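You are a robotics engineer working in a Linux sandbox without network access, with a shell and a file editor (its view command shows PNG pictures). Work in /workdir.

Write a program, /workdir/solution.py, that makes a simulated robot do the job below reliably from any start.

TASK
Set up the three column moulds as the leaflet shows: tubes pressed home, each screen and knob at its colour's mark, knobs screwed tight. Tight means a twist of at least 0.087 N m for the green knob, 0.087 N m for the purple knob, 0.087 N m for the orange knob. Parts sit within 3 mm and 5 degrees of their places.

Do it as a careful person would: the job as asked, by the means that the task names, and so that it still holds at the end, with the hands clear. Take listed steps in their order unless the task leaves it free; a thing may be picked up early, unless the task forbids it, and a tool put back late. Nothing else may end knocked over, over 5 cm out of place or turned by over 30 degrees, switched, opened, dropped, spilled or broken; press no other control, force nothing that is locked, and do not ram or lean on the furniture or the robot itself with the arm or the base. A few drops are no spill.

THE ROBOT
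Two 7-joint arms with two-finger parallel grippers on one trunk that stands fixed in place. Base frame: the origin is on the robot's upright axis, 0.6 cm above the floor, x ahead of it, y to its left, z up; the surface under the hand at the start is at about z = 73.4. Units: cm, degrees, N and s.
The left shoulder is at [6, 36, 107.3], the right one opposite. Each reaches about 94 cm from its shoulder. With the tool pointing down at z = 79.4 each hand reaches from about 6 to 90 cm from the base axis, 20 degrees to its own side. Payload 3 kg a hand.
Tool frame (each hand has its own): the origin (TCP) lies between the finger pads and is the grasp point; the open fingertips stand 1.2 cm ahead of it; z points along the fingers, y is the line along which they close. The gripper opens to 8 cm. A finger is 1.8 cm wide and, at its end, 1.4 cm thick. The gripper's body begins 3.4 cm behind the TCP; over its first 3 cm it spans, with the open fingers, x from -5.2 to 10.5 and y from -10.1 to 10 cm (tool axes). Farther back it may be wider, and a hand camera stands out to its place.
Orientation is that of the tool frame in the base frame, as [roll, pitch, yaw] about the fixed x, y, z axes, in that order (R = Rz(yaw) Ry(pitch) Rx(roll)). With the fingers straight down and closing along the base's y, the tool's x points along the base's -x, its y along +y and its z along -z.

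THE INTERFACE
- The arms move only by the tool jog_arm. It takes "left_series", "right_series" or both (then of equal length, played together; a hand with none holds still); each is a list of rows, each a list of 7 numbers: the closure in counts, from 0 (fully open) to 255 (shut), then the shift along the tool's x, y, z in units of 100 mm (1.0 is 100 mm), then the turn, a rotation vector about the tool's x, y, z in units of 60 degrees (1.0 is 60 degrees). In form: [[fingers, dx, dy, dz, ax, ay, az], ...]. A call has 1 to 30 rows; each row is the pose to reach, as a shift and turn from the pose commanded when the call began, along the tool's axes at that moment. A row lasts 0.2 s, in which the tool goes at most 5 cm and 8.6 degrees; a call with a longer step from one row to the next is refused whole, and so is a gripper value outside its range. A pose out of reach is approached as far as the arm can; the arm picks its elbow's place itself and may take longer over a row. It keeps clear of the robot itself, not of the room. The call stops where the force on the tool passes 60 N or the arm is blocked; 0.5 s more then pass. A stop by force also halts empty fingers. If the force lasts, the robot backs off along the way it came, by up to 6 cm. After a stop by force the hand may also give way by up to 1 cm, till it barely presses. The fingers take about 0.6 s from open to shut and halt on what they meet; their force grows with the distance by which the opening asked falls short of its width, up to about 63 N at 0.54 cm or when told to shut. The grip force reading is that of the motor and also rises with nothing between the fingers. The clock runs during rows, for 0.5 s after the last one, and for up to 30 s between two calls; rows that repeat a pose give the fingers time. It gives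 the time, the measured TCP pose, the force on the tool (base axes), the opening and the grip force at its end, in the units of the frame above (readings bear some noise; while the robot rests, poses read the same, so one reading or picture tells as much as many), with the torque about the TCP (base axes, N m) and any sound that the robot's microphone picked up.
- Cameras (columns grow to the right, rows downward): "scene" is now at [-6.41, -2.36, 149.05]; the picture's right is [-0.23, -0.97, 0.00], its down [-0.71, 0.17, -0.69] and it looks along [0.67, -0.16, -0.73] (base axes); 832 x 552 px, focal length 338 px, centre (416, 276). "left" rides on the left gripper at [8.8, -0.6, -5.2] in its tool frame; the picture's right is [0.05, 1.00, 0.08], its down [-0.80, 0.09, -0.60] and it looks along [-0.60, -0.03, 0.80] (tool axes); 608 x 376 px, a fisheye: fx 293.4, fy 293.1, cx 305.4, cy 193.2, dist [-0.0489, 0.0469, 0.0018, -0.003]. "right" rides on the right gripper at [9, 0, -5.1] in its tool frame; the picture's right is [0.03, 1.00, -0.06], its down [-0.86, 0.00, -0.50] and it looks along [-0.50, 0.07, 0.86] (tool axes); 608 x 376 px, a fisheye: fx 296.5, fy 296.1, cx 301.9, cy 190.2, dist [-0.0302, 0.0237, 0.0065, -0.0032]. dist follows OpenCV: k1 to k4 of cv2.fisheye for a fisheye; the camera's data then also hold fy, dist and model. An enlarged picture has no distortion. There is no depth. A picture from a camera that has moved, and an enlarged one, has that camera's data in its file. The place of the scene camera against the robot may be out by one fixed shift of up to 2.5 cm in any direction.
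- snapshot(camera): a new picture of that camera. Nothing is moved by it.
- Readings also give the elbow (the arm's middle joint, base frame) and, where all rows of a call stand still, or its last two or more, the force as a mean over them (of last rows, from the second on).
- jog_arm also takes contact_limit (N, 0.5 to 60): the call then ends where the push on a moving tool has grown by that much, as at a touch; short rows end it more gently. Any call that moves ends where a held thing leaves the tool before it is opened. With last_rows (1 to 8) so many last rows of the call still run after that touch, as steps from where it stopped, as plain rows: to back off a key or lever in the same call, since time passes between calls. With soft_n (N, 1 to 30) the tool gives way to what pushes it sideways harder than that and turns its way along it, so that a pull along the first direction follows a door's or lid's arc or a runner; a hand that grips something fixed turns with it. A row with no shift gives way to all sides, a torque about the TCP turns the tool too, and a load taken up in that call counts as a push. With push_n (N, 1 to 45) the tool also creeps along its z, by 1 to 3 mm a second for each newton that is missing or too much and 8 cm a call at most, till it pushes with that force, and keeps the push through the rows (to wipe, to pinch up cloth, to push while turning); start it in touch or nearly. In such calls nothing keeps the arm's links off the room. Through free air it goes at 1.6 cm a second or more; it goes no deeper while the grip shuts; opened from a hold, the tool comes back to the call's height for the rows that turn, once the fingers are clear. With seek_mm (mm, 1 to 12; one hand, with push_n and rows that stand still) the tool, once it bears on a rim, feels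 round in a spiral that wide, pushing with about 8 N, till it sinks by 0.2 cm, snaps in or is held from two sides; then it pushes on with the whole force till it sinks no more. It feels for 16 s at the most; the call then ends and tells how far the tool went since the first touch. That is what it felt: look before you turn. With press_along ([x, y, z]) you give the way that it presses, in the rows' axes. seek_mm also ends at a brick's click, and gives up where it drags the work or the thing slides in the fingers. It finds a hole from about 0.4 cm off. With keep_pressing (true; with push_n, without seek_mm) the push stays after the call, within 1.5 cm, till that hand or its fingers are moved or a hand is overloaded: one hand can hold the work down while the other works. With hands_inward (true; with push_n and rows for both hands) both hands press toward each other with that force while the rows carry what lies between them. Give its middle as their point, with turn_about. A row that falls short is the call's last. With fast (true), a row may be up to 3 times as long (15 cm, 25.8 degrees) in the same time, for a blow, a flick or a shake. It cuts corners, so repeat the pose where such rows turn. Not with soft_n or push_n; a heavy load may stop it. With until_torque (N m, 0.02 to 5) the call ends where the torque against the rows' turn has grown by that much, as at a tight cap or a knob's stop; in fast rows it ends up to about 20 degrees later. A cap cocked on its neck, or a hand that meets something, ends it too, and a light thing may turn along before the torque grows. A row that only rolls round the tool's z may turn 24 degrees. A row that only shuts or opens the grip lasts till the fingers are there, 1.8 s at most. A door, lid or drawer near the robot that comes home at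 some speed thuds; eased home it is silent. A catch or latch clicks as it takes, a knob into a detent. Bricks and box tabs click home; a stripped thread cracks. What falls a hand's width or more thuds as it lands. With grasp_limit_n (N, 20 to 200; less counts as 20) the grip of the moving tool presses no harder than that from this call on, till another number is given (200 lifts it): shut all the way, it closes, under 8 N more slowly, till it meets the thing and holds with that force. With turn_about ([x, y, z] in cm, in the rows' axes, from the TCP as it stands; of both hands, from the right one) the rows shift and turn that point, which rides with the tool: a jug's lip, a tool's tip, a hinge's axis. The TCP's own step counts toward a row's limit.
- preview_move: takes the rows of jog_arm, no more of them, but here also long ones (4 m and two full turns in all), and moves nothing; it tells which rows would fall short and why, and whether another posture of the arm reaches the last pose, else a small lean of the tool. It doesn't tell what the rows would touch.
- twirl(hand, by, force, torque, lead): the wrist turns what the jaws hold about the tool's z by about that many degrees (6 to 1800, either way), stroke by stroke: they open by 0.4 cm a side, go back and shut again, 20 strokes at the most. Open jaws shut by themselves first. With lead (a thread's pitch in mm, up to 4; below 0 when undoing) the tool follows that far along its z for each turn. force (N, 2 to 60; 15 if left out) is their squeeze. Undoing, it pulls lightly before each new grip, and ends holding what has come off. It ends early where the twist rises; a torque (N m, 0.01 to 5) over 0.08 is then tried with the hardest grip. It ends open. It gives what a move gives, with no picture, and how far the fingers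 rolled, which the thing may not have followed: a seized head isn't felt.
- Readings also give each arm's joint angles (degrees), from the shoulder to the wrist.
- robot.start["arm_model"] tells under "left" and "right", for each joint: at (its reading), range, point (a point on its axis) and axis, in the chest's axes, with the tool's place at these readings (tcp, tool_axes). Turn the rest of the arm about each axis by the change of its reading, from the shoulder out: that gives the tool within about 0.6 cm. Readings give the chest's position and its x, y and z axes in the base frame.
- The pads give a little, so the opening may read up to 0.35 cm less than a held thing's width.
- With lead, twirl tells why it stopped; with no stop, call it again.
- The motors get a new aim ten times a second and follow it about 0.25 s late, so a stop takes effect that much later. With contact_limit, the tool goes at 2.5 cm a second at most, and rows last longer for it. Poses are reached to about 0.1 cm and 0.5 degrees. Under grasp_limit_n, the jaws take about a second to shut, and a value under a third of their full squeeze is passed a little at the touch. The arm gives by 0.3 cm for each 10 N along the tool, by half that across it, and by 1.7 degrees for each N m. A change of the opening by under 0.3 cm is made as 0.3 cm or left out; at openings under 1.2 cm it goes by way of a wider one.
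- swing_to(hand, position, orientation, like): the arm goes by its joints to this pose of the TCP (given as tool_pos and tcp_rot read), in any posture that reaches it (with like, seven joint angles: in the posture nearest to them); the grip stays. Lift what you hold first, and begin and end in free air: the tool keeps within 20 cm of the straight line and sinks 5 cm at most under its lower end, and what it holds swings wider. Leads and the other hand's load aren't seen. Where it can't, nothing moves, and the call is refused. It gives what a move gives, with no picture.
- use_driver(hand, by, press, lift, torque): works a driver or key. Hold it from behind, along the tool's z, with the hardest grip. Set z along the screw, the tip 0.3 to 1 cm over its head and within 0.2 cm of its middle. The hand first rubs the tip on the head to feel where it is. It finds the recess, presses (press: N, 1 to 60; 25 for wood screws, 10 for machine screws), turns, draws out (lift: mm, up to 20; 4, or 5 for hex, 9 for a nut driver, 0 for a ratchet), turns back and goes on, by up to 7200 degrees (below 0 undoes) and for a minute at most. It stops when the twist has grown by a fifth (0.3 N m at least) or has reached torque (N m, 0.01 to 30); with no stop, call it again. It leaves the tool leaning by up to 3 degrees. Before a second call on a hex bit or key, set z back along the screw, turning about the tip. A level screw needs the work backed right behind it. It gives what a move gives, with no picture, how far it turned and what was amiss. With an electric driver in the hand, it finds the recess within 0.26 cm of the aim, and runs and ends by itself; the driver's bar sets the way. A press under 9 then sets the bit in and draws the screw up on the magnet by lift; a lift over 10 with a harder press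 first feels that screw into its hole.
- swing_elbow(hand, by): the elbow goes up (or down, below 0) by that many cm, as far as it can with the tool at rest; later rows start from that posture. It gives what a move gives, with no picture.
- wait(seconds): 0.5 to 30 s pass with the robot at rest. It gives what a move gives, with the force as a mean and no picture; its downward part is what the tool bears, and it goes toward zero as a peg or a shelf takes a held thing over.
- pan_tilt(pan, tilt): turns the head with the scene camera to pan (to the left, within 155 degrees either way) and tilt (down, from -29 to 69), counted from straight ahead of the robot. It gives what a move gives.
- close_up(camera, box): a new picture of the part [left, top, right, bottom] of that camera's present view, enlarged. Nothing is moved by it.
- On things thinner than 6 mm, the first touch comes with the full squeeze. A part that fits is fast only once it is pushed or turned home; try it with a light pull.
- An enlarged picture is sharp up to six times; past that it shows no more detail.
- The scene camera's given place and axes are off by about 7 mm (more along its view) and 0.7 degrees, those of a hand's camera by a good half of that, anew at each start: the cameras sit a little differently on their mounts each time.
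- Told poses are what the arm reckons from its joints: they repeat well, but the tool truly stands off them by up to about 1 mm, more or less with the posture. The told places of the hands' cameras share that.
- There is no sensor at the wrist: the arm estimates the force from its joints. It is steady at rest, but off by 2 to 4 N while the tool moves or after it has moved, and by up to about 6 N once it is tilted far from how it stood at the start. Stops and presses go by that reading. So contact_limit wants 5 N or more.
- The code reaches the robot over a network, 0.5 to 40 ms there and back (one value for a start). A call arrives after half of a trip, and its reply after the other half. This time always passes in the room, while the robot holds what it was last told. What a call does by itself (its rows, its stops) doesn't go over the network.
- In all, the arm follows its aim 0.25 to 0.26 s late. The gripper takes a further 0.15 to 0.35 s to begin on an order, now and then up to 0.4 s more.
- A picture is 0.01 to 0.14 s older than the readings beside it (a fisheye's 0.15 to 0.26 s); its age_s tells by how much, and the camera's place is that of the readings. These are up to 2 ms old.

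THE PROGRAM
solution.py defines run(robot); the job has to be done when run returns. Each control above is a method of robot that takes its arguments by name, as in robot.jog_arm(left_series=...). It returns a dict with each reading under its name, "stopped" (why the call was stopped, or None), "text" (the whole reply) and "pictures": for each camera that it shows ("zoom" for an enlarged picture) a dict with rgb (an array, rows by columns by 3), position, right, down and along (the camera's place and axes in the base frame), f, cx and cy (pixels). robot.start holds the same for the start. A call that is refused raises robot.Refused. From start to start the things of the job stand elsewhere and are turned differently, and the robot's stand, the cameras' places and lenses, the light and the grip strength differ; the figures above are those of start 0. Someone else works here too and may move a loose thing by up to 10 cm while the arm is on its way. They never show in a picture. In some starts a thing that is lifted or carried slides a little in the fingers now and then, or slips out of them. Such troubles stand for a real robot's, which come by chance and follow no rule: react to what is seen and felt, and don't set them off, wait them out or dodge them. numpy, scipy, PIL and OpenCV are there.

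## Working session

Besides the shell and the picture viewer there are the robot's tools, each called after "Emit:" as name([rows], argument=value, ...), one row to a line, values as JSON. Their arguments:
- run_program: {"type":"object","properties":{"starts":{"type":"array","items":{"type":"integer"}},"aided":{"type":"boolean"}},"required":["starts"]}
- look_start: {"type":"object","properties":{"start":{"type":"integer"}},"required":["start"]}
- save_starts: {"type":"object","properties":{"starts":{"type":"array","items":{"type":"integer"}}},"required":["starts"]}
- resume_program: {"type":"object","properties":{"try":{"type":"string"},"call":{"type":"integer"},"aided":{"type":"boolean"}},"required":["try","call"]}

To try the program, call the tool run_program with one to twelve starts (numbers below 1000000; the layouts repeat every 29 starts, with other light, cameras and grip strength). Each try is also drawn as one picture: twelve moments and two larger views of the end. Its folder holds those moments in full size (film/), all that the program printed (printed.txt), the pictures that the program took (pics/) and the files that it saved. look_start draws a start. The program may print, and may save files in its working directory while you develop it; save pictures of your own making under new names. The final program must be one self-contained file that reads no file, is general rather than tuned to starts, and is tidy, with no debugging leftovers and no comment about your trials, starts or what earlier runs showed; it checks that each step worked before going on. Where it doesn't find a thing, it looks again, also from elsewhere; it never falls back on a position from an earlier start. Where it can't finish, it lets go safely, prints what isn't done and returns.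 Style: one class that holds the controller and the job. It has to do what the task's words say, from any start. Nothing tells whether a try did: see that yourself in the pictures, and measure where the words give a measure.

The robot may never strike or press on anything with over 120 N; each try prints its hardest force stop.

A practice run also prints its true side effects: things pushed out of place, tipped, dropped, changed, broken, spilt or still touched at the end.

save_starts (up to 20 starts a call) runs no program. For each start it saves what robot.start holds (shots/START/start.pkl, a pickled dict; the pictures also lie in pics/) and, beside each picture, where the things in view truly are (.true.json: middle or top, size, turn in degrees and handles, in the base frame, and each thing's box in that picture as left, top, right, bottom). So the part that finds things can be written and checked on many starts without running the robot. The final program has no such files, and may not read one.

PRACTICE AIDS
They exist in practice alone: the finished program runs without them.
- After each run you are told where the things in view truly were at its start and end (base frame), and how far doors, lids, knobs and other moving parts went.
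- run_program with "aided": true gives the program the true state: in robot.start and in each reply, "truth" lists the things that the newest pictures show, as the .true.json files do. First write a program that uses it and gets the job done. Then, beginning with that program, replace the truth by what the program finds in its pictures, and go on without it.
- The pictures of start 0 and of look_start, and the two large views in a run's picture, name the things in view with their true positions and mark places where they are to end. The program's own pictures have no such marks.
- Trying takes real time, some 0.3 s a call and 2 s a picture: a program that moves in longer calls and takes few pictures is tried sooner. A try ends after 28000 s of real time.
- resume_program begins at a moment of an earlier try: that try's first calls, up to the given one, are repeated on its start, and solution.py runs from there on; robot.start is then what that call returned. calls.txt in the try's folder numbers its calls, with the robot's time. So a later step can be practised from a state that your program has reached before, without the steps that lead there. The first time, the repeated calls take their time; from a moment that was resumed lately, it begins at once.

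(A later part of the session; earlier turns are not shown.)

Emit:
run_program(starts=[0,1,6,7,8,10,11,13,14,15,17,19])

```text
start 0: the program ran to its end; ended at 1207 s after 736 calls; force stops 0; side effects: none; picture: runs/015_start0/film.png
truly, at the start (base frame, cm): end cup middle [60.7, 7.4, 74.7], turned -93.0 degrees; green screen middle [82.6, -47.1, 81.7], turned -81.0 degrees; centring guide middle [55.0, -34.5, 74.4], turned -122.0 degrees; end cup middle [69.0, 7.1, 74.7], turned -121.0 degrees; purple screen middle [57.8, -50.9, 81.7], turned -63.0 degrees; centring guide middle [74.8, -43.3, 74.4], turned -104.0 degrees; end cup middle [83.1, 4.2, 74.7], turned -95.0 degrees; orange screen middle [71.9, -55.9, 81.7], turned -124.0 degrees; centring guide middle [93.2, -41.0, 74.4], turned -120.0 degrees; clear tube middle [56.0, 17.3, 79.2], turned -91.0 degrees; green knob middle [62.0, -19.5, 74.7], turned -64.0 degrees; clear tube middle [64.1, 16.5, 79.2], turned -109.0 degrees; purple knob middle [65.8, -15.6, 74.7], turned -111.0 degrees; clear tube middle [80.0, 12.9, 79.2], turned -91.0 degrees; orange knob middle [66.7, -31.7, 74.7], turned -75.0 degrees; cross divider middle [66.9, 58.9, 75.9], turned -91.0 degrees
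truly, at the end (base frame, cm): end cup middle [78.1, -27.4, 76.3], turned 107.0 degrees; green screen middle [78.7, -7.2, 83.8], turned -147.0 degrees; centring guide middle [78.6, -7.2, 87.2], turned 131.0 degrees; end cup middle [78.6, -7.2, 76.3], turned -4.0 degrees; purple screen middle [78.3, -17.2, 83.8], turned -130.0 degrees; centring guide middle [78.4, -17.3, 87.2], turned 103.0 degrees; end cup middle [78.3, -17.3, 76.3], turned -77.0 degrees; orange screen middle [78.1, -27.3, 83.8], turned 176.0 degrees; centring guide middle [78.2, -27.3, 87.2], turned -89.0 degrees; clear tube middle [78.1, -27.4, 81.3], turned 159.0 degrees; green knob middle [78.7, -7.2, 92.4], turned 113.0 degrees; clear tube middle [78.3, -17.3, 81.3], turned 55.0 degrees; purple knob middle [78.3, -17.2, 92.4], turned 57.0 degrees; clear tube middle [78.6, -7.2, 81.3], turned 131.0 degrees; orange knob middle [78.1, -27.3, 92.4], turned 100.0 degrees
All three moulds are set up.

start 1: the program ran to its end; ended at 1468 s after 912 calls; force stops 0; side effects: none; picture: runs/015_start1/film.png
truly, at the start (base frame, cm): end cup middle [62.9, 4.6, 75.0], turned -106.0 degrees; green screen middle [79.5, -43.7, 81.5], turned -117.0 degrees; centring guide middle [67.4, -26.6, 74.7], turned -63.0 degrees; end cup middle [85.0, -32.3, 75.0], turned -96.0 degrees; purple screen middle [75.0, -52.9, 81.5], turned -85.0 degrees; centring guide middle [74.4, -39.2, 74.7], turned -81.0 degrees; end cup middle [74.5, 4.4, 75.0], turned -90.0 degrees; orange screen middle [95.2, -41.7, 81.5], turned -39.0 degrees; centring guide middle [81.8, 5.1, 74.7], turned -86.0 degrees; clear tube middle [62.9, 19.6, 79.2], turned -73.0 degrees; green knob middle [66.0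, -18.7, 75.0], turned -113.0 degrees; clear tube middle [65.3, 13.7, 79.2], turned -98.0 degrees; purple knob middle [63.0, -10.9, 75.0], turned -69.0 degrees; clear tube middle [81.6, 14.9, 79.2], turned -124.0 degrees; orange knob middle [71.6, -6.7, 75.0], turned -129.0 degrees; cross divider middle [66.2, 60.7, 76.2], turned -87.0 degrees
truly, at the end (base frame, cm): end cup middle [82.6, -24.0, 76.5], turned -145.0 degrees; green screen middle [81.7, -5.3, 83.5], turned -120.0 degrees; centring guide middle [83.3, -14.2, 87.0], turned -28.0 degrees; end cup middle [82.3, -14.7, 76.5], turned -86.0 degrees; purple screen middle [82.3, -14.8, 83.5], turned -54.0 degrees; centring guide middle [82.6, -23.9, 86.6], turned -67.0 degrees; end cup middle [81.8, -5.4, 76.5], turned -113.0 degrees; orange screen middle [82.5, -24.0, 83.5], turned 112.0 degrees; centring guide middle [83.7, -14.0, 88.1], turned -98.0 degrees; clear tube middle [82.3, -14.7, 81.2], turned -162.0 degrees; green knob middle [66.0, -18.7, 75.0], turned -113.0 degrees; clear tube middle [82.6, -24.0, 81.2], turned -158.0 degrees; purple knob middle [63.0, -10.9, 75.0], turned -69.0 degrees; clear tube middle [81.8, -5.4, 81.2], turned -122.0 degrees; orange knob middle [82.5, -24.0, 91.4], turned 84.0 degrees
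Looking again: the guide did not go into its place.
Looking again: the guide did not stay where it was put.
Looking again: the guide did not stay where it was put.
Looking again: the guide is not where it was seen.
Looking again: the guide is not where it was seen.
Looking again: there is no clear way to take a guide.
Looking again: there is no clear way to take a guide.
Looking again: the guide is not where it was seen.
Looking again: there is no clear way to take a guide.
Looking again: the guide is not where it was seen.
Looking again: there is no clear way to take a guide.
Looking again: the guide is not where it was seen.
Looking again: the guide is not where it was seen.
Looking again: there is no clear way to take a guide.
Looking again: the guide is not where it was seen.
Looking again: the guide is not where it was seen.
Not done: the green mould lacks its guide, knob.
Not done: the purple mould lacks its guide, knob.

start 6: the program ran to its end; ended at 58 s after 33 calls; force stops 0; side effects: none; picture: runs/015_start6/film.png
truly, at the start (base frame, cm): end cup middle [63.2, 7.3, 75.9], turned -114.0 degrees; green screen middle [70.6, -49.9, 82.3], turned -66.0 degrees; centring guide middle [66.9, -18.7, 75.6], turned -76.0 degrees; end cup middle [72.6, 7.0, 75.9], turned -68.0 degrees; purple screen middle [84.1, -51.2, 82.3], turned -109.0 degrees; centring guide middle [67.0, -28.5, 75.6], turned -97.0 degrees; end cup middle [80.5, 4.9, 75.9], turned -84.0 degrees; orange screen middle [61.6, -49.3, 82.3], turned -101.0 degrees; centring guide middle [81.0, -40.3, 75.6], turned -83.0 degrees; clear tube middle [74.4, 25.4, 80.0], turned -84.0 degrees; green knob middle [62.1, -24.0, 75.8], turned -116.0 degrees; clear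 tube middle [60.3, 15.5, 80.0], turned -101.0 degrees; purple knob middle [65.4, -40.4, 75.8], turned -88.0 degrees; clear tube middle [93.5, 10.8, 80.0], turned -76.0 degrees; orange knob middle [77.9, -34.0, 75.8], turned -63.0 degrees; leaflet middle [101.4, -19.1, 88.8], turned -94.0 degrees
truly, at the end (base frame, cm): end cup middle [63.2, 7.3, 75.9], turned -114.0 degrees; green screen middle [70.6, -49.9, 82.3], turned -66.0 degrees; centring guide middle [66.9, -18.7, 75.6], turned -76.0 degrees; end cup middle [72.6, 7.0, 75.9], turned -68.0 degrees; purple screen middle [84.1, -51.2, 82.3], turned -109.0 degrees; centring guide middle [67.0, -28.5, 75.6], turned -97.0 degrees; end cup middle [80.5, 4.9, 75.9], turned -84.0 degrees; orange screen middle [61.6, -49.3, 82.3], turned -101.0 degrees; centring guide middle [81.0, -40.3, 75.6], turned -83.0 degrees; clear tube middle [74.4, 25.4, 80.0], turned -84.0 degrees; green knob middle [62.1, -24.0, 75.8], turned -116.0 degrees; clear tube middle [60.3, 15.5, 80.0], turned -101.0 degrees; purple knob middle [65.4, -40.4, 75.8], turned -88.0 degrees; clear tube middle [93.5, 10.8, 80.0], turned -76.0 degrees; orange knob middle [77.9, -34.0, 75.8], turned -63.0 degrees
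Stopped: the hands' cameras did not find the base plate.

start 7: the program ran to its end; ended at 822 s after 561 calls; force stops 1, the hardest at 65 N; side effects: none; picture: runs/015_start7/film.png
truly, at the start (base frame, cm): end cup middle [59.1, -6.7, 75.6], turned -139.0 degrees; green screen middle [76.7, 6.9, 82.4], turned -108.0 degrees; centring guide middle [55.4, -42.7, 75.3], turned -109.0 degrees; end cup middle [71.0, -7.2, 75.6], turned -86.0 degrees; purple screen middle [61.1, 12.1, 82.4], turned -98.0 degrees; centring guide middle [86.0, -39.3, 75.3], turned -94.0 degrees; end cup middle [64.4, -47.8, 75.6], turned -63.0 degrees; orange screen middle [86.8, -48.4, 82.4], turned -67.0 degrees; centring guide middle [58.2, -17.7, 75.3], turned -98.0 degrees; clear tube middle [50.4, -57.8, 80.0], turned -82.0 degrees; green knob middle [56.1, -33.5, 75.5], turned -87.0 degrees; clear tube middle [68.2, -58.7, 80.0], turned -90.0 degrees; purple knob middle [82.8, -5.8, 75.5], turned -125.0 degrees; clear tube middle [86.0, 2.9, 80.0], turned -108.0 degrees; orange knob middle [62.0, -31.7, 75.5], turned -49.0 degrees; cross divider middle [71.8, 50.9, 76.8], turned -97.0 degrees
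truly, at the end (base frame, cm): end cup middle [76.0, -26.2, 77.1], turned -116.0 degrees; green screen middle [58.8, -69.5, 82.4], turned -173.0 degrees; centring guide middle [55.4, -42.7, 75.3], turned -109.0 degrees; end cup middle [74.7, -36.1, 77.1], turned -51.0 degrees; purple screen middle [57.3, -2.8, 82.4], turned -77.0 degrees; centring guide middle [86.0, -39.3, 75.3], turned -94.0 degrees; end cup middle [78.5, -11.6, 79.3], turned -15.0 degrees; orange screen middle [54.2, -56.9, 82.4], turned -82.0 degrees; centring guide middle [58.2, -17.7, 75.3], turned -98.0 degrees; clear tube middle [79.2, -6.9, 78.1], turned -6.0 degrees; green knob middle [56.1, -33.5, 75.5], turned -87.0 degrees; clear tube middle [83.7, -21.9, 78.0], turned 74.0 degrees; purple knob middle [63.2, -7.6, 75.5], turned -136.0 degrees; clear tube middle [77.3, -16.1, 81.9], turned -166.0 degrees; orange knob middle [62.0, -31.7, 75.5], turned -49.0 degrees
Looking again: the cup is not where it was seen.
Looking again: the tube did not stay where it was put.
Looking again: the tube is not where it was seen.
Looking again: the right arm stopped, as stopped in row 3 (right hand): the force on the tool passed its limit at 65 N (the readings are from after the stop); the commanded pose is now the measured one.
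Looking again: the tube did not stay where it was put.
Looking again: the tube did not stay where it was put.
Looking again: the tube is not where it was seen.
Looking again: there is no clear way to take a tube.
Looking again: there is no clear way to take a tube.
Looking again: the tube is not where it was seen.
Looking again: the tube is not where it was seen.
Looking again: the tube is not where it was seen.
Looking again: the tube is not where it was seen.
Not done: the green mould lacks its tube, screen, guide, knob.
Not done: the purple mould lacks its tube, screen, guide, knob.
Not done: the orange mould lacks its tube, screen, guide, knob.

start 8: the program ran to its end; ended at 1564 s after 943 calls; force stops 0; side effects: none; picture: runs/015_start8/film.png
truly, at the start (base frame, cm): end cup middle [59.8, -29.2, 75.9], turned -72.0 degrees; green screen middle [80.2, -47.5, 82.9], turned -56.0 degrees; centring guide middle [63.0, 4.6, 75.6], turned -76.0 degrees; end cup middle [70.7, 14.5, 75.9], turned -118.0 degrees; purple screen middle [62.1, -44.7, 82.9], turned -72.0 degrees; centring guide middle [73.3, -33.7, 75.6], turned -117.0 degrees; end cup middle [91.0, -28.7, 75.9], turned -43.0 degrees; orange screen middle [96.8, -35.4, 82.9], turned -118.0 degrees; centring guide middle [79.3, 13.5, 75.6], turned -102.0 degrees; clear tube middle [57.6, 19.4, 80.4], turned -99.0 degrees; green knob middle [67.8, -16.3, 75.8], turned -82.0 degrees; clear tube middle [65.0, 25.1, 80.4], turned -96.0 degrees; purple knob middle [68.9, -5.9, 75.8], turned -97.0 degrees; clear tube middle [83.0, 23.8, 80.4], turned -120.0 degrees; orange knob middle [65.1, -8.8, 75.8], turned -66.0 degrees
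truly, at the end (base frame, cm): end cup middle [82.1, -22.1, 77.5], turned -75.0 degrees; green screen middle [81.1, -1.9, 85.0], turned 121.0 degrees; centring guide middle [81.6, -12.0, 88.4], turned -97.0 degrees; end cup middle [81.0, -2.0, 77.5], turned 63.0 degrees; purple screen middle [81.6, -11.9, 85.0], turned 88.0 degrees; centring guide middle [82.0, -22.2, 88.4], turned -99.0 degrees; end cup middle [81.6, -12.0, 77.5], turned -155.0 degrees; orange screen middle [82.1, -22.2, 85.0], turned -123.0 degrees; centring guide middle [81.1, -2.0, 88.4], turned -132.0 degrees; clear tube middle [82.1, -22.1, 82.5], turned -142.0 degrees; green knob middle [81.1, -1.9, 93.6], turned 112.0 degrees; clear tube middle [81.0, -2.0, 82.5], turned -109.0 degrees; purple knob middle [81.6, -11.9, 93.6], turned 100.0 degrees; clear tube middle [81.6, -12.0, 82.5], turned -163.0 degrees; orange knob middle [82.1, -22.2, 93.6], turned 98.0 degrees; cross divider middle [64.4, 63.1, 77.1], turned -87.0 degrees
All three moulds are set up.

start 10: the program ran to its end; ended at 1357 s after 838 calls; force stops 0; side effects: none; picture: runs/015_start10/film.png
truly, at the start (base frame, cm): end cup middle [72.6, -41.0, 75.3], turned -115.0 degrees; green screen middle [79.1, -45.5, 82.4], turned -102.0 degrees; centring guide middle [82.0, 11.5, 75.0], turned -101.0 degrees; end cup middle [73.0, 4.6, 75.3], turned -86.0 degrees; purple screen middle [70.4, -54.7, 82.4], turned -56.0 degrees; centring guide middle [65.4, -1.0, 75.0], turned -85.0 degrees; end cup middle [63.4, -38.0, 75.3], turned -93.0 degrees; orange screen middle [60.7, -48.5, 82.4], turned -72.0 degrees; centring guide middle [94.7, -38.2, 75.0], turned -47.0 degrees; clear tube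 middle [60.3, 18.9, 79.9], turned -116.0 degrees; green knob middle [60.0, -22.0, 75.3], turned -113.0 degrees; clear tube middle [71.2, 12.8, 79.9], turned -108.0 degrees; purple knob middle [72.3, -26.4, 75.3], turned -121.0 degrees; clear tube middle [90.7, 16.3, 79.9], turned -81.0 degrees; orange knob middle [66.7, -30.7, 75.3], turned -77.0 degrees; cross divider middle [66.6, 59.5, 76.4], turned -88.0 degrees
truly, at the end (base frame, cm): end cup middle [81.7, -26.3, 77.0], turned -125.0 degrees; green screen middle [81.2, -5.8, 84.6], turned 176.0 degrees; centring guide middle [81.2, -5.7, 88.0], turned -178.0 degrees; end cup middle [81.2, -5.8, 77.0], turned -159.0 degrees; purple screen middle [81.4, -16.0, 84.6], turned -147.0 degrees; centring guide middle [81.8, -26.2, 88.0], turned -123.0 degrees; end cup middle [81.5, -16.1, 77.0], turned -97.0 degrees; orange screen middle [81.8, -26.2, 84.6], turned 169.0 degrees; centring guide middle [81.4, -16.1, 88.0], turned -107.0 degrees; clear tube middle [81.5, -16.1, 82.0], turned -153.0 degrees; green knob middle [81.2, -5.8, 93.2], turned 92.0 degrees; clear tube middle [81.7, -26.3, 82.0], turned -146.0 degrees; purple knob middle [81.4, -16.0, 93.2], turned 72.0 degrees; clear tube middle [81.2, -5.8, 82.0], turned -133.0 degrees; orange knob middle [81.8, -26.2, 93.2], turned 96.0 degrees
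All three moulds are set up.

start 11: the program ran to its end; ended at 917 s after 666 calls; force stops 0; side effects: none; picture: runs/015_start11/film.png
truly, at the start (base frame, cm): end cup middle [61.9, -1.4, 75.0], turned -67.0 degrees; green screen middle [57.1, -52.8, 81.9], turned -84.0 degrees; centring guide middle [59.7, -25.6, 74.7], turned -57.0 degrees; end cup middle [70.5, -44.1, 75.0], turned -118.0 degrees; purple screen middle [88.2, -48.5, 81.9], turned -104.0 degrees; centring guide middle [74.1, 2.4, 74.7], turned -63.0 degrees; end cup middle [80.4, -39.3, 75.0], turned -127.0 degrees; orange screen middle [72.3, -51.0, 81.9], turned -132.0 degrees; centring guide middle [61.8, -14.3, 74.7], turned -126.0 degrees; clear tube middle [62.2, 14.9, 79.4], turned -56.0 degrees; green knob middle [69.7, -31.3, 75.0], turned -70.0 degrees; clear tube middle [73.3, 11.0, 79.4], turned -77.0 degrees; purple knob middle [70.9, -14.9, 75.0], turned -71.0 degrees; clear tube middle [91.5, 11.6, 79.4], turned -99.0 degrees; orange knob middle [88.5, -3.6, 75.0], turned -125.0 degrees; cross divider middle [65.8, 57.8, 76.3], turned -90.0 degrees
truly, at the end (base frame, cm): end cup middle [79.3, -18.1, 76.6], turned -88.0 degrees; green screen middle [79.3, -8.1, 83.9], turned 113.0 degrees; centring guide middle [79.4, -28.0, 87.2], turned -31.0 degrees; end cup middle [79.4, -28.0, 76.6], turned -15.0 degrees; purple screen middle [79.3, -18.0, 83.9], turned 108.0 degrees; centring guide middle [79.3, -8.2, 87.2], turned -106.0 degrees; end cup middle [79.3, -8.2, 76.6], turned -47.0 degrees; orange screen middle [79.4, -28.0, 83.9], turned -113.0 degrees; centring guide middle [79.3, -18.0, 87.2], turned -131.0 degrees; clear tube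 middle [79.3, -18.1, 81.5], turned -63.0 degrees; green knob middle [79.3, -8.1, 92.3], turned 119.0 degrees; clear tube middle [79.4, -28.0, 81.5], turned -106.0 degrees; purple knob middle [79.3, -18.0, 92.3], turned 129.0 degrees; clear tube middle [79.3, -8.2, 81.5], turned -164.0 degrees; orange knob middle [88.5, -3.6, 75.0], turned -125.0 degrees
Looking again: there is no clear way to take a knob.
Looking again: there is no clear way to take a knob.
Looking again: there is no clear way to take a knob.
Looking again: there is no clear way to take a knob.
Looking again: there is no clear way to take a knob.
Looking again: there is no clear way to take a knob.
Looking again: there is no clear way to take a knob.
Looking again: there is no clear way to take a knob.
Looking again: there is no clear way to take a knob.
Looking again: there is no clear way to take a knob.
Looking again: there is no clear way to take a knob.
Looking again: there is no clear way to take a knob.
Looking again: there is no clear way to take a knob.
Looking again: there is no clear way to take a knob.
Not done: the orange mould lacks its knob.

start 13: the program ran to its end; ended at 1116 s after 714 calls; force stops 0; side effects: none; picture: runs/015_start13/film.png
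truly, at the start (base frame, cm): end cup middle [87.5, -5.7, 75.3], turned -86.0 degrees; green screen middle [68.9, -55.9, 82.0], turned -77.0 degrees; centring guide middle [56.8, -38.9, 75.0], turned -112.0 degrees; end cup middle [60.6, -21.7, 75.3], turned -113.0 degrees; purple screen middle [88.7, -63.1, 82.0], turned -87.0 degrees; centring guide middle [76.8, -48.4, 75.0], turned -125.0 degrees; end cup middle [64.8, -47.3, 75.3], turned -121.0 degrees; orange screen middle [61.2, -61.0, 82.0], turned -106.0 degrees; centring guide middle [60.7, -8.4, 75.0], turned -90.0 degrees; clear tube middle [63.6, 12.9, 79.6], turned -105.0 degrees; green knob middle [65.5, -28.8, 75.2], turned -89.0 degrees; clear tube middle [72.1, 10.1, 79.6], turned -61.0 degrees; purple knob middle [70.6, -5.4, 75.2], turned -94.0 degrees; clear tube middle [90.2, 4.9, 79.6], turned -57.0 degrees; orange knob middle [58.1, -31.1, 75.2], turned -103.0 degrees
truly, at the end (base frame, cm): end cup middle [75.2, -35.9, 76.8], turned 171.0 degrees; green screen middle [77.2, -16.7, 84.0], turned 122.0 degrees; centring guide middle [76.1, -26.3, 87.3], turned -111.0 degrees; end cup middle [77.3, -16.8, 76.8], turned -102.0 degrees; purple screen middle [76.1, -26.2, 84.0], turned 152.0 degrees; centring guide middle [75.1, -35.9, 87.3], turned -61.0 degrees; end cup middle [76.2, -26.3, 76.8], turned -94.0 degrees; orange screen middle [75.1, -35.9, 84.0], turned 84.0 degrees; centring guide middle [77.2, -16.7, 87.3], turned -92.0 degrees; clear tube middle [77.3, -16.8, 81.6], turned -92.0 degrees; green knob middle [77.2, -16.7, 92.2], turned 107.0 degrees; clear tube middle [75.2, -35.9, 81.6], turned -105.0 degrees; purple knob middle [76.1, -26.2, 92.2], turned 62.0 degrees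; clear tube middle [76.2, -26.3, 81.6], turned -97.0 degrees; orange knob middle [75.1, -35.9, 92.2], turned 65.0 degrees
Looking again: the knob is not where it was seen.
All three moulds are set up.

start 14: the program ran to its end; ended at 1426 s after 898 calls; force stops 0; side effects: none; picture: runs/015_start14/film.png
truly, at the start (base frame, cm): end cup middle [61.8, 1.6, 75.2], turned -64.0 degrees; green screen middle [76.7, -50.1, 81.8], turned -92.0 degrees; centring guide middle [87.2, -31.6, 74.9], turned -106.0 degrees; end cup middle [78.0, -36.6, 75.2], turned -75.0 degrees; purple screen middle [96.2, -34.5, 81.8], turned -89.0 degrees; centring guide middle [68.7, 5.3, 74.9], turned -66.0 degrees; end cup middle [67.0, -37.7, 75.2], turned -87.0 degrees; orange screen middle [64.8, -49.8, 81.8], turned -120.0 degrees; centring guide middle [80.4, 7.9, 74.9], turned -84.0 degrees; clear tube middle [56.0, 18.8, 79.4], turned -76.0 degrees; green knob middle [64.4, -4.5, 75.2], turned -93.0 degrees; clear tube middle [72.4, 19.5, 79.4], turned -116.0 degrees; purple knob middle [69.9, -28.0, 75.2], turned -55.0 degrees; clear tube middle [94.0, 19.6, 79.4], turned -71.0 degrees; orange knob middle [68.4, -10.5, 75.2], turned -55.0 degrees
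truly, at the end (base frame, cm): end cup middle [80.6, -3.2, 76.7], turned -142.0 degrees; green screen middle [80.6, -3.0, 83.7], turned -11.0 degrees; centring guide middle [80.6, -3.1, 86.9], turned 145.0 degrees; end cup middle [81.7, -22.0, 76.7], turned -73.0 degrees; purple screen middle [81.2, -12.5, 83.7], turned 44.0 degrees; centring guide middle [81.7, -21.9, 86.9], turned -35.0 degrees; end cup middle [81.2, -12.6, 76.7], turned -90.0 degrees; orange screen middle [81.7, -21.9, 83.7], turned -53.0 degrees; centring guide middle [81.2, -12.5, 86.9], turned -92.0 degrees; clear tube middle [81.7, -22.0, 81.4], turned -122.0 degrees; green knob middle [80.6, -3.0, 91.7], turned 48.0 degrees; clear tube middle [80.6, -3.2, 81.4], turned -147.0 degrees; purple knob middle [81.2, -12.5, 91.7], turned 127.0 degrees; clear tube middle [81.2, -12.6, 81.4], turned -109.0 degrees; orange knob middle [81.7, -21.9, 91.7], turned 136.0 degrees; cross divider middle [64.4, 62.6, 76.4], turned -87.0 degrees
Looking again: the cup is not where it was seen.
All three moulds are set up.

start 15: the program ran to its end; ended at 927 s after 666 calls; force stops 0; side effects: none; picture: runs/015_start15/film.png
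truly, at the start (base frame, cm): end cup middle [63.9, 5.6, 76.1], turned -68.0 degrees; green screen middle [66.9, -55.6, 82.6], turned -95.0 degrees; centring guide middle [57.4, -30.0, 75.8], turned -122.0 degrees; end cup middle [74.8, 1.5, 76.1], turned -103.0 degrees; purple screen middle [89.6, -41.2, 82.6], turned -140.0 degrees; centring guide middle [86.8, 2.5, 75.8], turned -145.0 degrees; end cup middle [70.2, -44.5, 76.1], turned -68.0 degrees; orange screen middle [60.6, -52.1, 82.6], turned -123.0 degrees; centring guide middle [82.1, -41.5, 75.8], turned -83.0 degrees; clear tube middle [63.2, 18.6, 80.2], turned -92.0 degrees; green knob middle [66.9, -21.4, 76.0], turned -91.0 degrees; clear tube middle [71.8, 22.5, 80.2], turned -128.0 degrees; purple knob middle [56.0, -22.8, 76.0], turned -119.0 degrees; clear tube middle [81.4, 19.2, 80.2], turned -90.0 degrees; orange knob middle [63.2, -17.0, 76.0], turned -90.0 degrees
truly, at the end (base frame, cm): end cup middle [78.4, -17.9, 77.6], turned 104.0 degrees; green screen middle [78.8, -8.4, 84.5], turned -3.0 degrees; centring guide middle [78.5, -17.8, 87.7], turned 67.0 degrees; end cup middle [78.8, -8.5, 77.6], turned -72.0 degrees; purple screen middle [78.5, -17.8, 84.5], turned -54.0 degrees; centring guide middle [86.8, 2.5, 75.8], turned -145.0 degrees; end cup middle [78.0, -27.3, 77.6], turned 51.0 degrees; orange screen middle [77.9, -27.3, 84.5], turned -100.0 degrees; centring guide middle [78.8, -8.4, 87.7], turned 28.0 degrees; clear tube middle [78.4, -17.9, 82.2], turned 71.0 degrees; green knob middle [78.8, -8.4, 92.5], turned 119.0 degrees; clear tube middle [78.8, -8.5, 82.2], turned -75.0 degrees; purple knob middle [78.5, -17.8, 92.5], turned 52.0 degrees; clear tube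 middle [78.0, -27.3, 82.2], turned -108.0 degrees; orange knob middle [63.2, -17.0, 76.0], turned -90.0 degrees
Looking again: there is no clear way to take a guide.
Looking again: there is no clear way to take a guide.
Looking again: there is no clear way to take a guide.
Looking again: there is no clear way to take a guide.
Looking again: there is no clear way to take a guide.
Looking again: there is no clear way to take a guide.
Looking again: there is no clear way to take a guide.
Looking again: there is no clear way to take a guide.
Looking again: there is no clear way to take a guide.
Looking again: there is no clear way to take a guide.
Looking again: there is no clear way to take a guide.
Looking again: there is no clear way to take a guide.
Looking again: there is no clear way to take a guide.
Looking again: there is no clear way to take a guide.
Looking again: there is no clear way to take a guide.
Looking again: there is no clear way to take a guide.
Not done: the orange mould lacks its guide, knob.

start 17: the program ran to its end; ended at 1289 s after 780 calls; force stops 0; side effects: none; picture: runs/015_start17/film.png
truly, at the start (base frame, cm): end cup middle [59.7, 2.2, 75.2], turned -62.0 degrees; green screen middle [73.7, -50.8, 82.4], turned -50.0 degrees; centring guide middle [60.0, -31.3, 74.9], turned -67.0 degrees; end cup middle [71.5, 8.3, 75.2], turned -96.0 degrees; purple screen middle [79.9, -49.8, 82.4], turned -113.0 degrees; centring guide middle [64.1, -41.6, 74.9], turned -89.0 degrees; end cup middle [85.2, 3.8, 75.2], turned -114.0 degrees; orange screen middle [62.8, -52.6, 82.4], turned -39.0 degrees; centring guide middle [78.8, -39.2, 74.9], turned -83.0 degrees; clear tube middle [60.5, 20.8, 79.8],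 turned -86.0 degrees; green knob middle [55.8, -20.3, 75.2], turned -99.0 degrees; clear tube middle [68.9, 19.7, 79.8], turned -56.0 degrees; purple knob middle [65.1, -8.7, 75.2], turned -73.0 degrees; clear tube middle [92.8, 20.2, 79.8], turned -120.0 degrees; orange knob middle [64.5, -18.6, 75.2], turned -111.0 degrees
truly, at the end (base frame, cm): end cup middle [79.1, -15.3, 76.9], turned -23.0 degrees; green screen middle [79.1, -5.1, 84.5], turned -110.0 degrees; centring guide middle [79.3, -25.6, 88.0], turned 145.0 degrees; end cup middle [79.1, -5.0, 76.9], turned -160.0 degrees; purple screen middle [79.1, -15.3, 84.5], turned 132.0 degrees; centring guide middle [79.1, -15.4, 88.0], turned 11.0 degrees; end cup middle [79.3, -25.6, 76.9], turned 131.0 degrees; orange screen middle [79.2, -25.6, 84.5], turned -112.0 degrees; centring guide middle [79.1, -5.1, 88.0], turned -123.0 degrees; clear tube middle [79.1, -15.3, 81.9], turned -11.0 degrees; green knob middle [79.1, -5.1, 93.2], turned 77.0 degrees; clear tube middle [79.3, -25.6, 81.9], turned 103.0 degrees; purple knob middle [79.1, -15.3, 93.2], turned 104.0 degrees; clear tube middle [79.1, -5.0, 81.9], turned 108.0 degrees; orange knob middle [79.2, -25.6, 93.2], turned 53.0 degrees; leaflet middle [104.7, -16.3, 87.4], turned -95.0 degrees
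Looking again: the screen did not stay where it was put.
While clearing the right hand: jog_arm was refused (row 1 steps farther than a row can; nothing moved).
All three moulds are set up.

start 19: the program ran to its end; ended at 1309 s after 820 calls; force stops 0; side effects: none; picture: runs/015_start19/film.png
truly, at the start (base frame, cm): end cup middle [75.8, 7.5, 75.2], turned -85.0 degrees; green screen middle [71.7, -52.8, 81.7], turned -79.0 degrees; centring guide middle [64.8, 2.9, 74.9], turned -113.0 degrees; end cup middle [67.9, -30.8, 75.2], turned -106.0 degrees; purple screen middle [56.8, -50.3, 81.7], turned -125.0 degrees; centring guide middle [67.8, -42.4, 74.9], turned -105.0 degrees; end cup middle [84.3, 7.3, 75.2], turned -84.0 degrees; orange screen middle [90.5, -42.5, 81.7], turned -105.0 degrees; centring guide middle [81.6, -39.0, 74.9], turned -114.0 degrees; clear tube middle [60.3, 16.1, 79.4], turned -75.0 degrees; green knob middle [61.3, -27.3, 75.1], turned -104.0 degrees; clear tube middle [72.8, 16.2, 79.4], turned -108.0 degrees; purple knob middle [56.0, -20.9, 75.1], turned -78.0 degrees; clear tube middle [79.0, 22.2, 79.4], turned -122.0 degrees; orange knob middle [64.1, -21.2, 75.1], turned -60.0 degrees
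truly, at the end (base frame, cm): end cup middle [80.9, -8.6, 76.7], turned 42.0 degrees; green screen middle [80.9, -8.5, 83.7], turned 29.0 degrees; centring guide middle [80.8, -17.8, 86.9], turned 18.0 degrees; end cup middle [80.6, -27.3, 76.7], turned 79.0 degrees; purple screen middle [80.8, -17.8, 83.7], turned -24.0 degrees; centring guide middle [80.7, -27.3, 86.9], turned 107.0 degrees; end cup middle [80.7, -17.9, 76.7], turned -7.0 degrees; orange screen middle [80.7, -27.2, 83.7], turned -8.0 degrees; centring guide middle [80.9, -8.5, 86.9], turned 67.0 degrees; clear tube middle [80.6, -27.3, 81.4], turned 85.0 degrees; green knob middle [80.9, -8.5, 91.7], turned 97.0 degrees; clear tube middle [80.9, -8.6, 81.4], turned 44.0 degrees; purple knob middle [80.8, -17.8, 91.7], turned 92.0 degrees; clear tube middle [80.7, -17.9, 81.4], turned -27.0 degrees; orange knob middle [80.7, -27.2, 91.7], turned 105.0 degrees
Looking again: the guide is not where it was seen.
All three moulds are set up.
```

```bash
cd /workdir; python3 -W ignore tools/sum.py 015 | cut -c1-230 | head -150
```

```text
== 015_start0 [731 1195] c0 c0 tL0* cL18* c0 s0* g35* t0 t0 t0 s0 s0 s6 g0 g0 g0 k0 k0 k0 | All three moulds are set up.
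   [254 403] lowered 0.38 [78.5, -17.15, 85.9] F [0.3, -0.5, 2.6] gap 4.98 q [25, 52, -15, 71, 14, 60, -36]
== 015_start1 [907 1457] c0 c18 c25 t0 t6 tL25 s6 s12 s35* s6 g0 g6 g6 gL12* g6 g34* g34* g34* g34* g34* g34* g55* g45* k0 | Not done: the purple mould lacks its guide, knob.
   [288 442] mouth screen sup 0.58 vis 0.38 d [-0.3 0.11 0. ] turn [0. 0. 0.] seat [0.76 0.46 2.3 ]
   [291 447] lowered 3.47 [83.22, -14.28, 91.88] F [1.1, 1.0, -1.0] gap 5.28 q [12, 56, 6, 56, -3, 62, -30]
   [294 450] mouth screen sup 0.64 vis 0.40 d [-0.37 0.08 -0. ] turn [0. 0. 0.] seat [0.68 0.43 2.3 ]
   [297 455] lowered 3.44 [83.13, -14.31, 91.85] F [1.5, -1.0, 0.6] gap 5.28 q [11, 56, 7, 57, -3, 62, -30]
   [298 472] > the right tool went since the first touch: [-0.05, -0.1, 0.01]
   [299 473] sought 3.49 [83.15, -14.42, 91.9] F [1.7, 1.8, 1.1] gap 5.28 q [11, 56, 7, 57, -3, 62, -30]
   [302 476] mouth screen sup 0.60 vis 0.40 d [-0.35 0.14 -0. ] turn [0. 0. 0.] seat [0.71 0.5 2.3 ]
   [304 480] lowered 3.47 [83.18, -14.28, 91.88] F [1.6, 0.6, -0.3] gap 5.28 q [11, 56, 7, 57, -3, 62, -30]
   [305 498] > the right tool went since the first touch: [-0.06, -0.03, 0.0]
   [306 499] sought 3.48 [83.11, -14.28, 91.89] F [3.4, -0.4, 3.6] gap 5.28 q [11, 55, 7, 57, -3, 62, -30]
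   [309 501] mouth screen sup 0.59 vis 0.41 d [-0.25 0.22 0. ] turn [-0. 0. 0.] seat [0.8 0.58 2.3 ]
   [312 506] lowered 3.48 [83.22, -14.2, 91.89] F [0.5, 1.7, 0.1] gap 5.28 q [11, 56, 7, 56, -3, 62, -30]
   [313 524] > the right tool went since the first touch: [-0.03, -0.08, 0.01]
   [314 524] sought 3.48 [83.12, -14.36, 91.89] F [2.4, 1.1, 0.5] gap 5.28 q [11, 55, 7, 58, -3, 61, -30]
   [315 526] SETBACK the guide did not go into its place
   [322 542] examine guide sup 0.21 vis 0.97 d [-0. -0.05 0.02] turn [-0.17 0.47 0. ] seat [-0. -0.05 12.72]
   [343 565] mouth screen sup 0.61 vis 0.41 d [0.04 0.46 0. ] turn [-0. 0. 0.] seat [1.1 0.82 2.3 ]
   [347 572] lowered 2.10 [83.21, -14.26, 90.51] F [2.1, 0.3, -0.9] gap 5.28 q [8, 57, 13, 56, -9, 62, -28]
   [350 575] mouth screen sup 0.54 vis 0.43 d [-0.31 0.23 0. ] turn [0. 0. 0.] seat [0.74 0.59 2.3 ]
   [353 581] lowered 2.09 [83.16, -14.25, 90.5] F [0.4, -0.3, -1.3] gap 5.28 q [8, 57, 13, 58, -8, 60, -28]
   [354 598] > the right tool went since the first touch: [-0.1, 0.01, 0.0]
   [355 599] sought 2.07 [83.16, -14.21, 90.48] F [1.4, 0.7, 1.9] gap 5.28 q [8, 56, 12, 58, -8, 60, -27]
   [358 602] mouth screen sup 0.62 vis 0.41 d [-0.38 0.23 -0. ] turn [0. 0. 0.] seat [0.68 0.59 2.3 ]
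   [362 609] lowered 2.11 [83.17, -14.33, 90.52] F [1.0, 0.1, -0.6] gap 5.28 q [8, 56, 13, 59, -8, 59, -28]
   [363 614] > the right tool went since the first touch: [0.16, 0.12, -2.55]
   [363 614] > stopped in row 2 (right hand): it sank and bears again, or is held from two sides; the commanded pose is now the measured one
   [364 614] sought -0.37 [83.43, -14.21, 88.04] F [-0.7, 0.7, -0.3] gap 5.28 q [8, 60, 12, 56, -8, 59, -28]
   [368 618] examine guide sup 0.34 vis 0.89 d [-0.22 0.35 -0.77] turn [ 1.79 -1.31 -0.01] seat [ 0.93 0.81 12.9 ]
   [368 618] SETBACK the guide did not stay where it was put
   [373 627] examine guide sup 0.14 vis 0.97 d [-0.01 -0.09 0.03] turn [ 0.06 -0. 0. ] seat [-0.01 -0.09 12.74]
   [384 639] missing set() [' guide [ 51.8 -55.3] 0.61 FALLEN [-0.57 -0.82 0. ]']
   [420 700] mouth screen sup 0.23 vis 0.38 d [ 0.1 -0.05 0. ] turn [0. 0. 0.] seat [1.15 0.3 2.3 ]
   [420 700] mouth tube sup 0.40 vis 0.40 d [-0.15 0.02 -0. ] turn [-0. -0. 0.] seat [ 0.05 -0.04 2.13]
   [424 707] lowered 2.06 [83.3, -14.45, 90.47] F [-0.4, -0.6, -0.8] gap 5.27 q [8, 58, 13, 56, -8, 62, -28]
   [427 710] mouth screen sup 0.19 vis 0.42 d [ 0.12 -0.14 -0. ] turn [0. 0. 0.] seat [1.17 0.21 2.3 ]
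   [427 710] mouth tube sup 0.40 vis 0.45 d [-0.15 0.01 -0. ] turn [-0. -0. 0.] seat [ 0.05 -0.05 2.13]
   [431 717] lowered 0.59 [82.75, -14.6, 89.0] F [0.9, 1.1, 0.7] gap 5.27 q [7, 56, 13, 60, -8, 58, -28]
   [435 721] examine guide sup 0.32 vis 0.96 d [-0.33 -0.07 -0.13] turn [-0.01 -3.6 -0.03] seat [ 0.15 0.04 14.58]
   [435 721] SETBACK the guide did not stay where it was put
   [439 729] examine guide sup 0.18 vis 0.97 d [0.01 0.06 0.02] turn [-0.37 0.29 0. ] seat [ 0.01 0.06 12.72]
   [467 770] missing set() ['[467 770] SURVEY missing set() guide [105.4 -33.1] 0.69 FALLEN [-0.04 -1. 0. ]', ' guide [ 51.1 -56.1] 0.65 FALLEN [-0.63 -0.78 0. ]']
   [471 780] examine guide sup 0.08 vis 1.00 d [ 0.21 -0.1 -0. ] turn [0. 0. 0.53]
   [471 780] SETBACK the guide is not where it was seen
   [488 803] missing set() ['[488 803] SURVEY missing set() guide [ 46.7 -44.2] 0.59 FALLEN [ 0.8 0.61 -0. ]', ' guide [ 51.3 -55. ] 0.59 FALLEN [-0.57 -0.82 0. ]']
   [491 810] examine guide sup 0.05 vis 1.00 d [ 0.05 -0.11 0. ] turn [0. 0. 2.08]
   [491 810] SETBACK the guide is not where it was seen
   [505 829] missing set() ['[505 829] SURVEY missing set() guide [ 48.5 -57.1] 0.61 FALLEN [ 0.71 0.71 -0. ]', ' guide [ 52.9 -57.6] 0.58 FALLEN [-0.63 -0.78 0. ]']
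   [505 829] SETBACK there is no clear way to take a guide
   [519 846] missing set() ['[519 846] SURVEY missing set() guide [ 52.6 -57.4] 0.62 FALLEN [-0.63 -0.78 0. ]', ' guide [ 48.3 -56.9] 0.62 FALLEN [ 0.7 0.71 -0. ]']
   [519 846] SETBACK there is no clear way to take a guide
   [550 892] missing set() ['[550 892] SURVEY missing set() guide [105.3 -33.1] 0.71 FALLEN [-0.04 -1. 0. ]', ' guide [ 50.3 -59. ] 0.65 FALLEN [ 0.7 0.71 -0. ]']
   [553 899] examine guide sup 0.13 vis 1.00 d [-0.23 0.12 0. ] turn [-0. -0. -2.51]
   [553 899] SETBACK the guide is not where it was seen
   [568 918] missing set() ['[568 918] SURVEY missing set() guide [ 48.3 -56.8] 0.63 FALLEN [ 0.7 0.71 -0. ]', ' guide [ 52.9 -57.6] 0.60 FALLEN [-0.63 -0.78 0. ]']
   [568 918] SETBACK there is no clear way to take a guide
   [599 965] missing set() ['[599 965] SURVEY missing set() guide [105.1 -33. ] 0.73 FALLEN [-0.04 -1. 0. ]', ' guide [ 51.3 -55.1] 0.59 FALLEN [-0.57 -0.83 0. ]']
   [603 975] examine guide sup 0.15 vis 1.00 d [ 0.23 -0.12 -0. ] turn [-0. -0. -0.64]
   [603 975] SETBACK the guide is not where it was seen
   [617 992] missing set() ['[617 992] SURVEY missing set() guide [ 48.4 -57. ] 0.61 FALLEN [ 0.7 0.71 -0. ]', ' guide [ 51.7 -58.3] 0.58 FALLEN [ 0.63 0.78 -0. ]']
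   [617 992] SETBACK there is no clear way to take a guide
   [648 1037] missing set() ['[648 1037] SURVEY missing set() guide [105.3 -33.1] 0.72 FALLEN [-0.04 -1. 0. ]', ' guide [ 48.4 -57. ] 0.63 FALLEN [ 0.7 0.71 -0. ]']
   [651 1044] examine guide sup 0.14 vis 1.00 d [ 0.02 -0.15 0. ] turn [ 0. -0. -3.57]
   [651 1044] SETBACK the guide is not where it was seen
   [683 1094] missing set() ['[683 1094] SURVEY missing set() guide [105.5 -33.1] 0.73 FALLEN [-0.04 -1. 0. ]', ' guide [ 51.7 -56.8] 0.63 FALLEN [-0.62 -0.78 0. ]']
   [687 1103] examine guide sup 0.17 vis 1.00 d [ 0.2 -0.14 -0. ] turn [-0. 0. 1.11]
   [687 1103] SETBACK the guide is not where it was seen
   [701 1121] missing set() ['[701 1121] SURVEY missing set() guide [ 52.9 -57.6] 0.59 FALLEN [-0.63 -0.78 0. ]', ' guide [ 48.3 -56.9] 0.60 FALLEN [ 0.71 0.71 -0. ]']
   [701 1121] SETBACK there is no clear way to take a guide
   [732 1168] missing set() ['[732 1168] SURVEY missing set() guide [105.3 -33.1] 0.72 FALLEN [-0.04 -1. 0. ]', ' guide [ 82.5 -28.1] 0.58 FALLEN [ 0.04 -1. -0. ]']
   [736 1177] examine guide sup 0.54 vis 1.00 d [ 0.95 0.28 -0. ] turn [-0. -0. 0.09]
   [736 1177] SETBACK the guide is not where it was seen
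   [754 1201] missing set() ['[754 1201] SURVEY missing set() guide [ 47.6 -43. ] 0.62 FALLEN [-0.84 -0.54 0. ]', ' guide [ 49.8 -55.5] 0.60 FALLEN [-0.57 -0.82 0. ]']
   [757 1207] examine guide sup 0.02 vis 1.00 d [-0.15 -0.13 -0. ] turn [-0. 0. 0.6]
   [757 1207] SETBACK the guide is not where it was seen
   [789 1260] missing set() ['[789 1260] SURVEY missing set() guide [105.2 -33.1] 0.74 FALLEN [-0.04 -1. 0. ]', ' guide [ 50. -55.6] 0.60 FALLEN [-0.57 -0.82 0. ]']
== 015_start6 [17 28]  | Stopped: the hands' cameras did not find the base plate.
   [17 28] > right hand out of reach, approached as far as the arm can: row 5 (row 5: the arm is stretched; short by 0.7 cm and 1.0 degrees)
== 015_start7 [561 822] c0 c0 c0 c0 k12* t0 t56* t0 t0 tL25* t0 s0* tL56* s12* s0* s12* t56* t56* t35* t35* | Not done: the orange mould lacks its tube, screen, guide, kn
   [46 69] examine cup sup 0.08 vis 1.00 d [ 0.02 0.02 -0. ] turn [ 0. -0. -0.]
   [46 69] SETBACK the cup is not where it was seen
   [151 223] lowered 0.31 [77.45, -16.2, 86.55] F [-0.9, 0.4, -1.6] gap 4.95 q [10, 49, 8, 75, -7, 57, -12]
   [168 238] examine tube sup 0.58 vis 0.86 d [0.09 0.21 0.19] turn [-0.14 0.39 -0. ] seat [0.32 0.29 1.13]
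   [168 238] SETBACK the tube did not stay where it was put
   [179 245] missing set() [' tube [ 70.9 -21.6] 0.62 FALLEN [0.12 0.99 0. ]']
   [183 262] examine tube sup 0.25 vis 1.00 d [ 1.27 -1.54 -0. ] turn [-0. 0. -2.54]
   [183 262] SETBACK the tube is not where it was seen
   [195 271] missing set() [' tube [71.9 2.7] 0.56 FALLEN [-0.21 0.98 0. ]']
   [208 300] mouth cup sup 0.39 vis 0.72 d [-0.2 0.24 0. ] turn [0. 0. 0.] seat [-0.14 0.28 1.59]
   [210 303] > stops so far: 1, the hardest at 65 N
   [210 303] > stopped in row 3 (right hand): the force on the tool passed its limit at 65 N (the readings are from after the stop); the commanded pose is now the measured o
   [210 303] SETBACK the right arm stopped, as stopped in row 3 (right hand): the force on the tool passed its limit at 65 N (the readings are from after the stop); the comm
   [211 306] > stops so far: 1, the hardest at 65 N
   [212 311] > stops so far: 1, the hardest at 65 N
   [213 312] > stops so far: 1, the hardest at 65 N
   [214 313] > stops so far: 1, the hardest at 65 N
   [215 318] > stops so far: 1, the hardest at 65 N
   [223 318] missing set() [' tube [71.9 2.6] 0.57 FALLEN [-0.21 0.98 0. ]']
   [224 331] > stops so far: 1, the hardest at 65 N
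   [225 332] > stops so far: 1, the hardest at 65 N
   [227 333] > stops so far: 1, the hardest at 65 N
   [228 334] > stops so far: 1, the hardest at 65 N
   [229 336] > stops so far: 1, the hardest at 65 N
   [230 337] > stops so far: 1, the hardest at 65 N
   [231 339] > stops so far: 1, the hardest at 65 N
   [232 340] > stops so far: 1, the hardest at 65 N
   [233 344] > stops so far: 1, the hardest at 65 N
   [234 345] > stops so far: 1, the hardest at 65 N
   [235 345] mouth cup sup 0.40 vis 0.69 d [-0.2 0.24 0. ] turn [-0. 0. 0.] seat [-0.14 0.29 1.59]
   [236 346] > stops so far: 1, the hardest at 65 N
   [237 347] > stops so far: 1, the hardest at 65 N
   [238 350] > stops so far: 1, the hardest at 65 N
   [239 351] > stops so far: 1, the hardest at 65 N
   [240 352] > stops so far: 1, the hardest at 65 N
   [241 353] > stops so far: 1, the hardest at 65 N
   [242 354] > stops so far: 1, the hardest at 65 N
   [243 355] > stops so far: 1, the hardest at 65 N
   [244 356] > stops so far: 1, the hardest at 65 N
   [245 357] > stops so far: 1, the hardest at 65 N
   [246 358] > stops so far: 1, the hardest at 65 N
   [247 358] > stops so far: 1, the hardest at 65 N
   [248 359] > stops so far: 1, the hardest at 65 N
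   [249 360] > stops so far: 1, the hardest at 65 N
   [250 361] > stops so far: 1, the hardest at 65 N
   [251 362] > stops so far: 1, the hardest at 65 N
   [252 363] > stops so far: 1, the hardest at 65 N
   [253 364] > stops so far: 1, the hardest at 65 N
   [254 365] > stops so far: 1, the hardest at 65 N
   [255 366] > stops so far: 1, the hardest at 65 N
   [256 367] > stops so far: 1, the hardest at 65 N
   [257 368] > stops so far: 1, the hardest at 65 N
   [258 368] > stops so far: 1, the hardest at 65 N
   [259 369] > stops so far: 1, the hardest at 65 N
   [260 371] > stops so far: 1, the hardest at 65 N
   [261 372] > stops so far: 1, the hardest at 65 N
   [262 373] > stops so far: 1, the hardest at 65 N
   [263 373] examine tube sup 0.50 vis 0.84 d [-0.12 -0.05 0.37] turn [ 0.17 -0.67 0. ] seat [ 0.06 0.06 -0.08]
   [263 373] SETBACK the tube did not stay where it was put
   [264 374] > stops so far: 1, the hardest at 65 N
   [265 375] > stops so far: 1, the hardest at 65 N
   [266 380] > stops so far: 1, the hardest at 65 N
   [274 380] missing set() [' tube [ 83.5 -26.2] 0.60 FALLEN [0.15 0.99 0. ]', ' tube [71.9 2.6] 0.57 FALLEN [-0.21 0.98 0. ]']
   [275 393] > stops so far: 1, the hardest at 65 N
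   [276 396] > stops so far: 1, the hardest at 65 N
   [277 397] > stops so far: 1, the hardest at 65 N
   [279 398] > stops so far: 1, the hardest at 65 N
   [280 400] > stops so far: 1, the hardest at 65 N
   [281 402] > stops so far: 1, the hardest at 65 N
```

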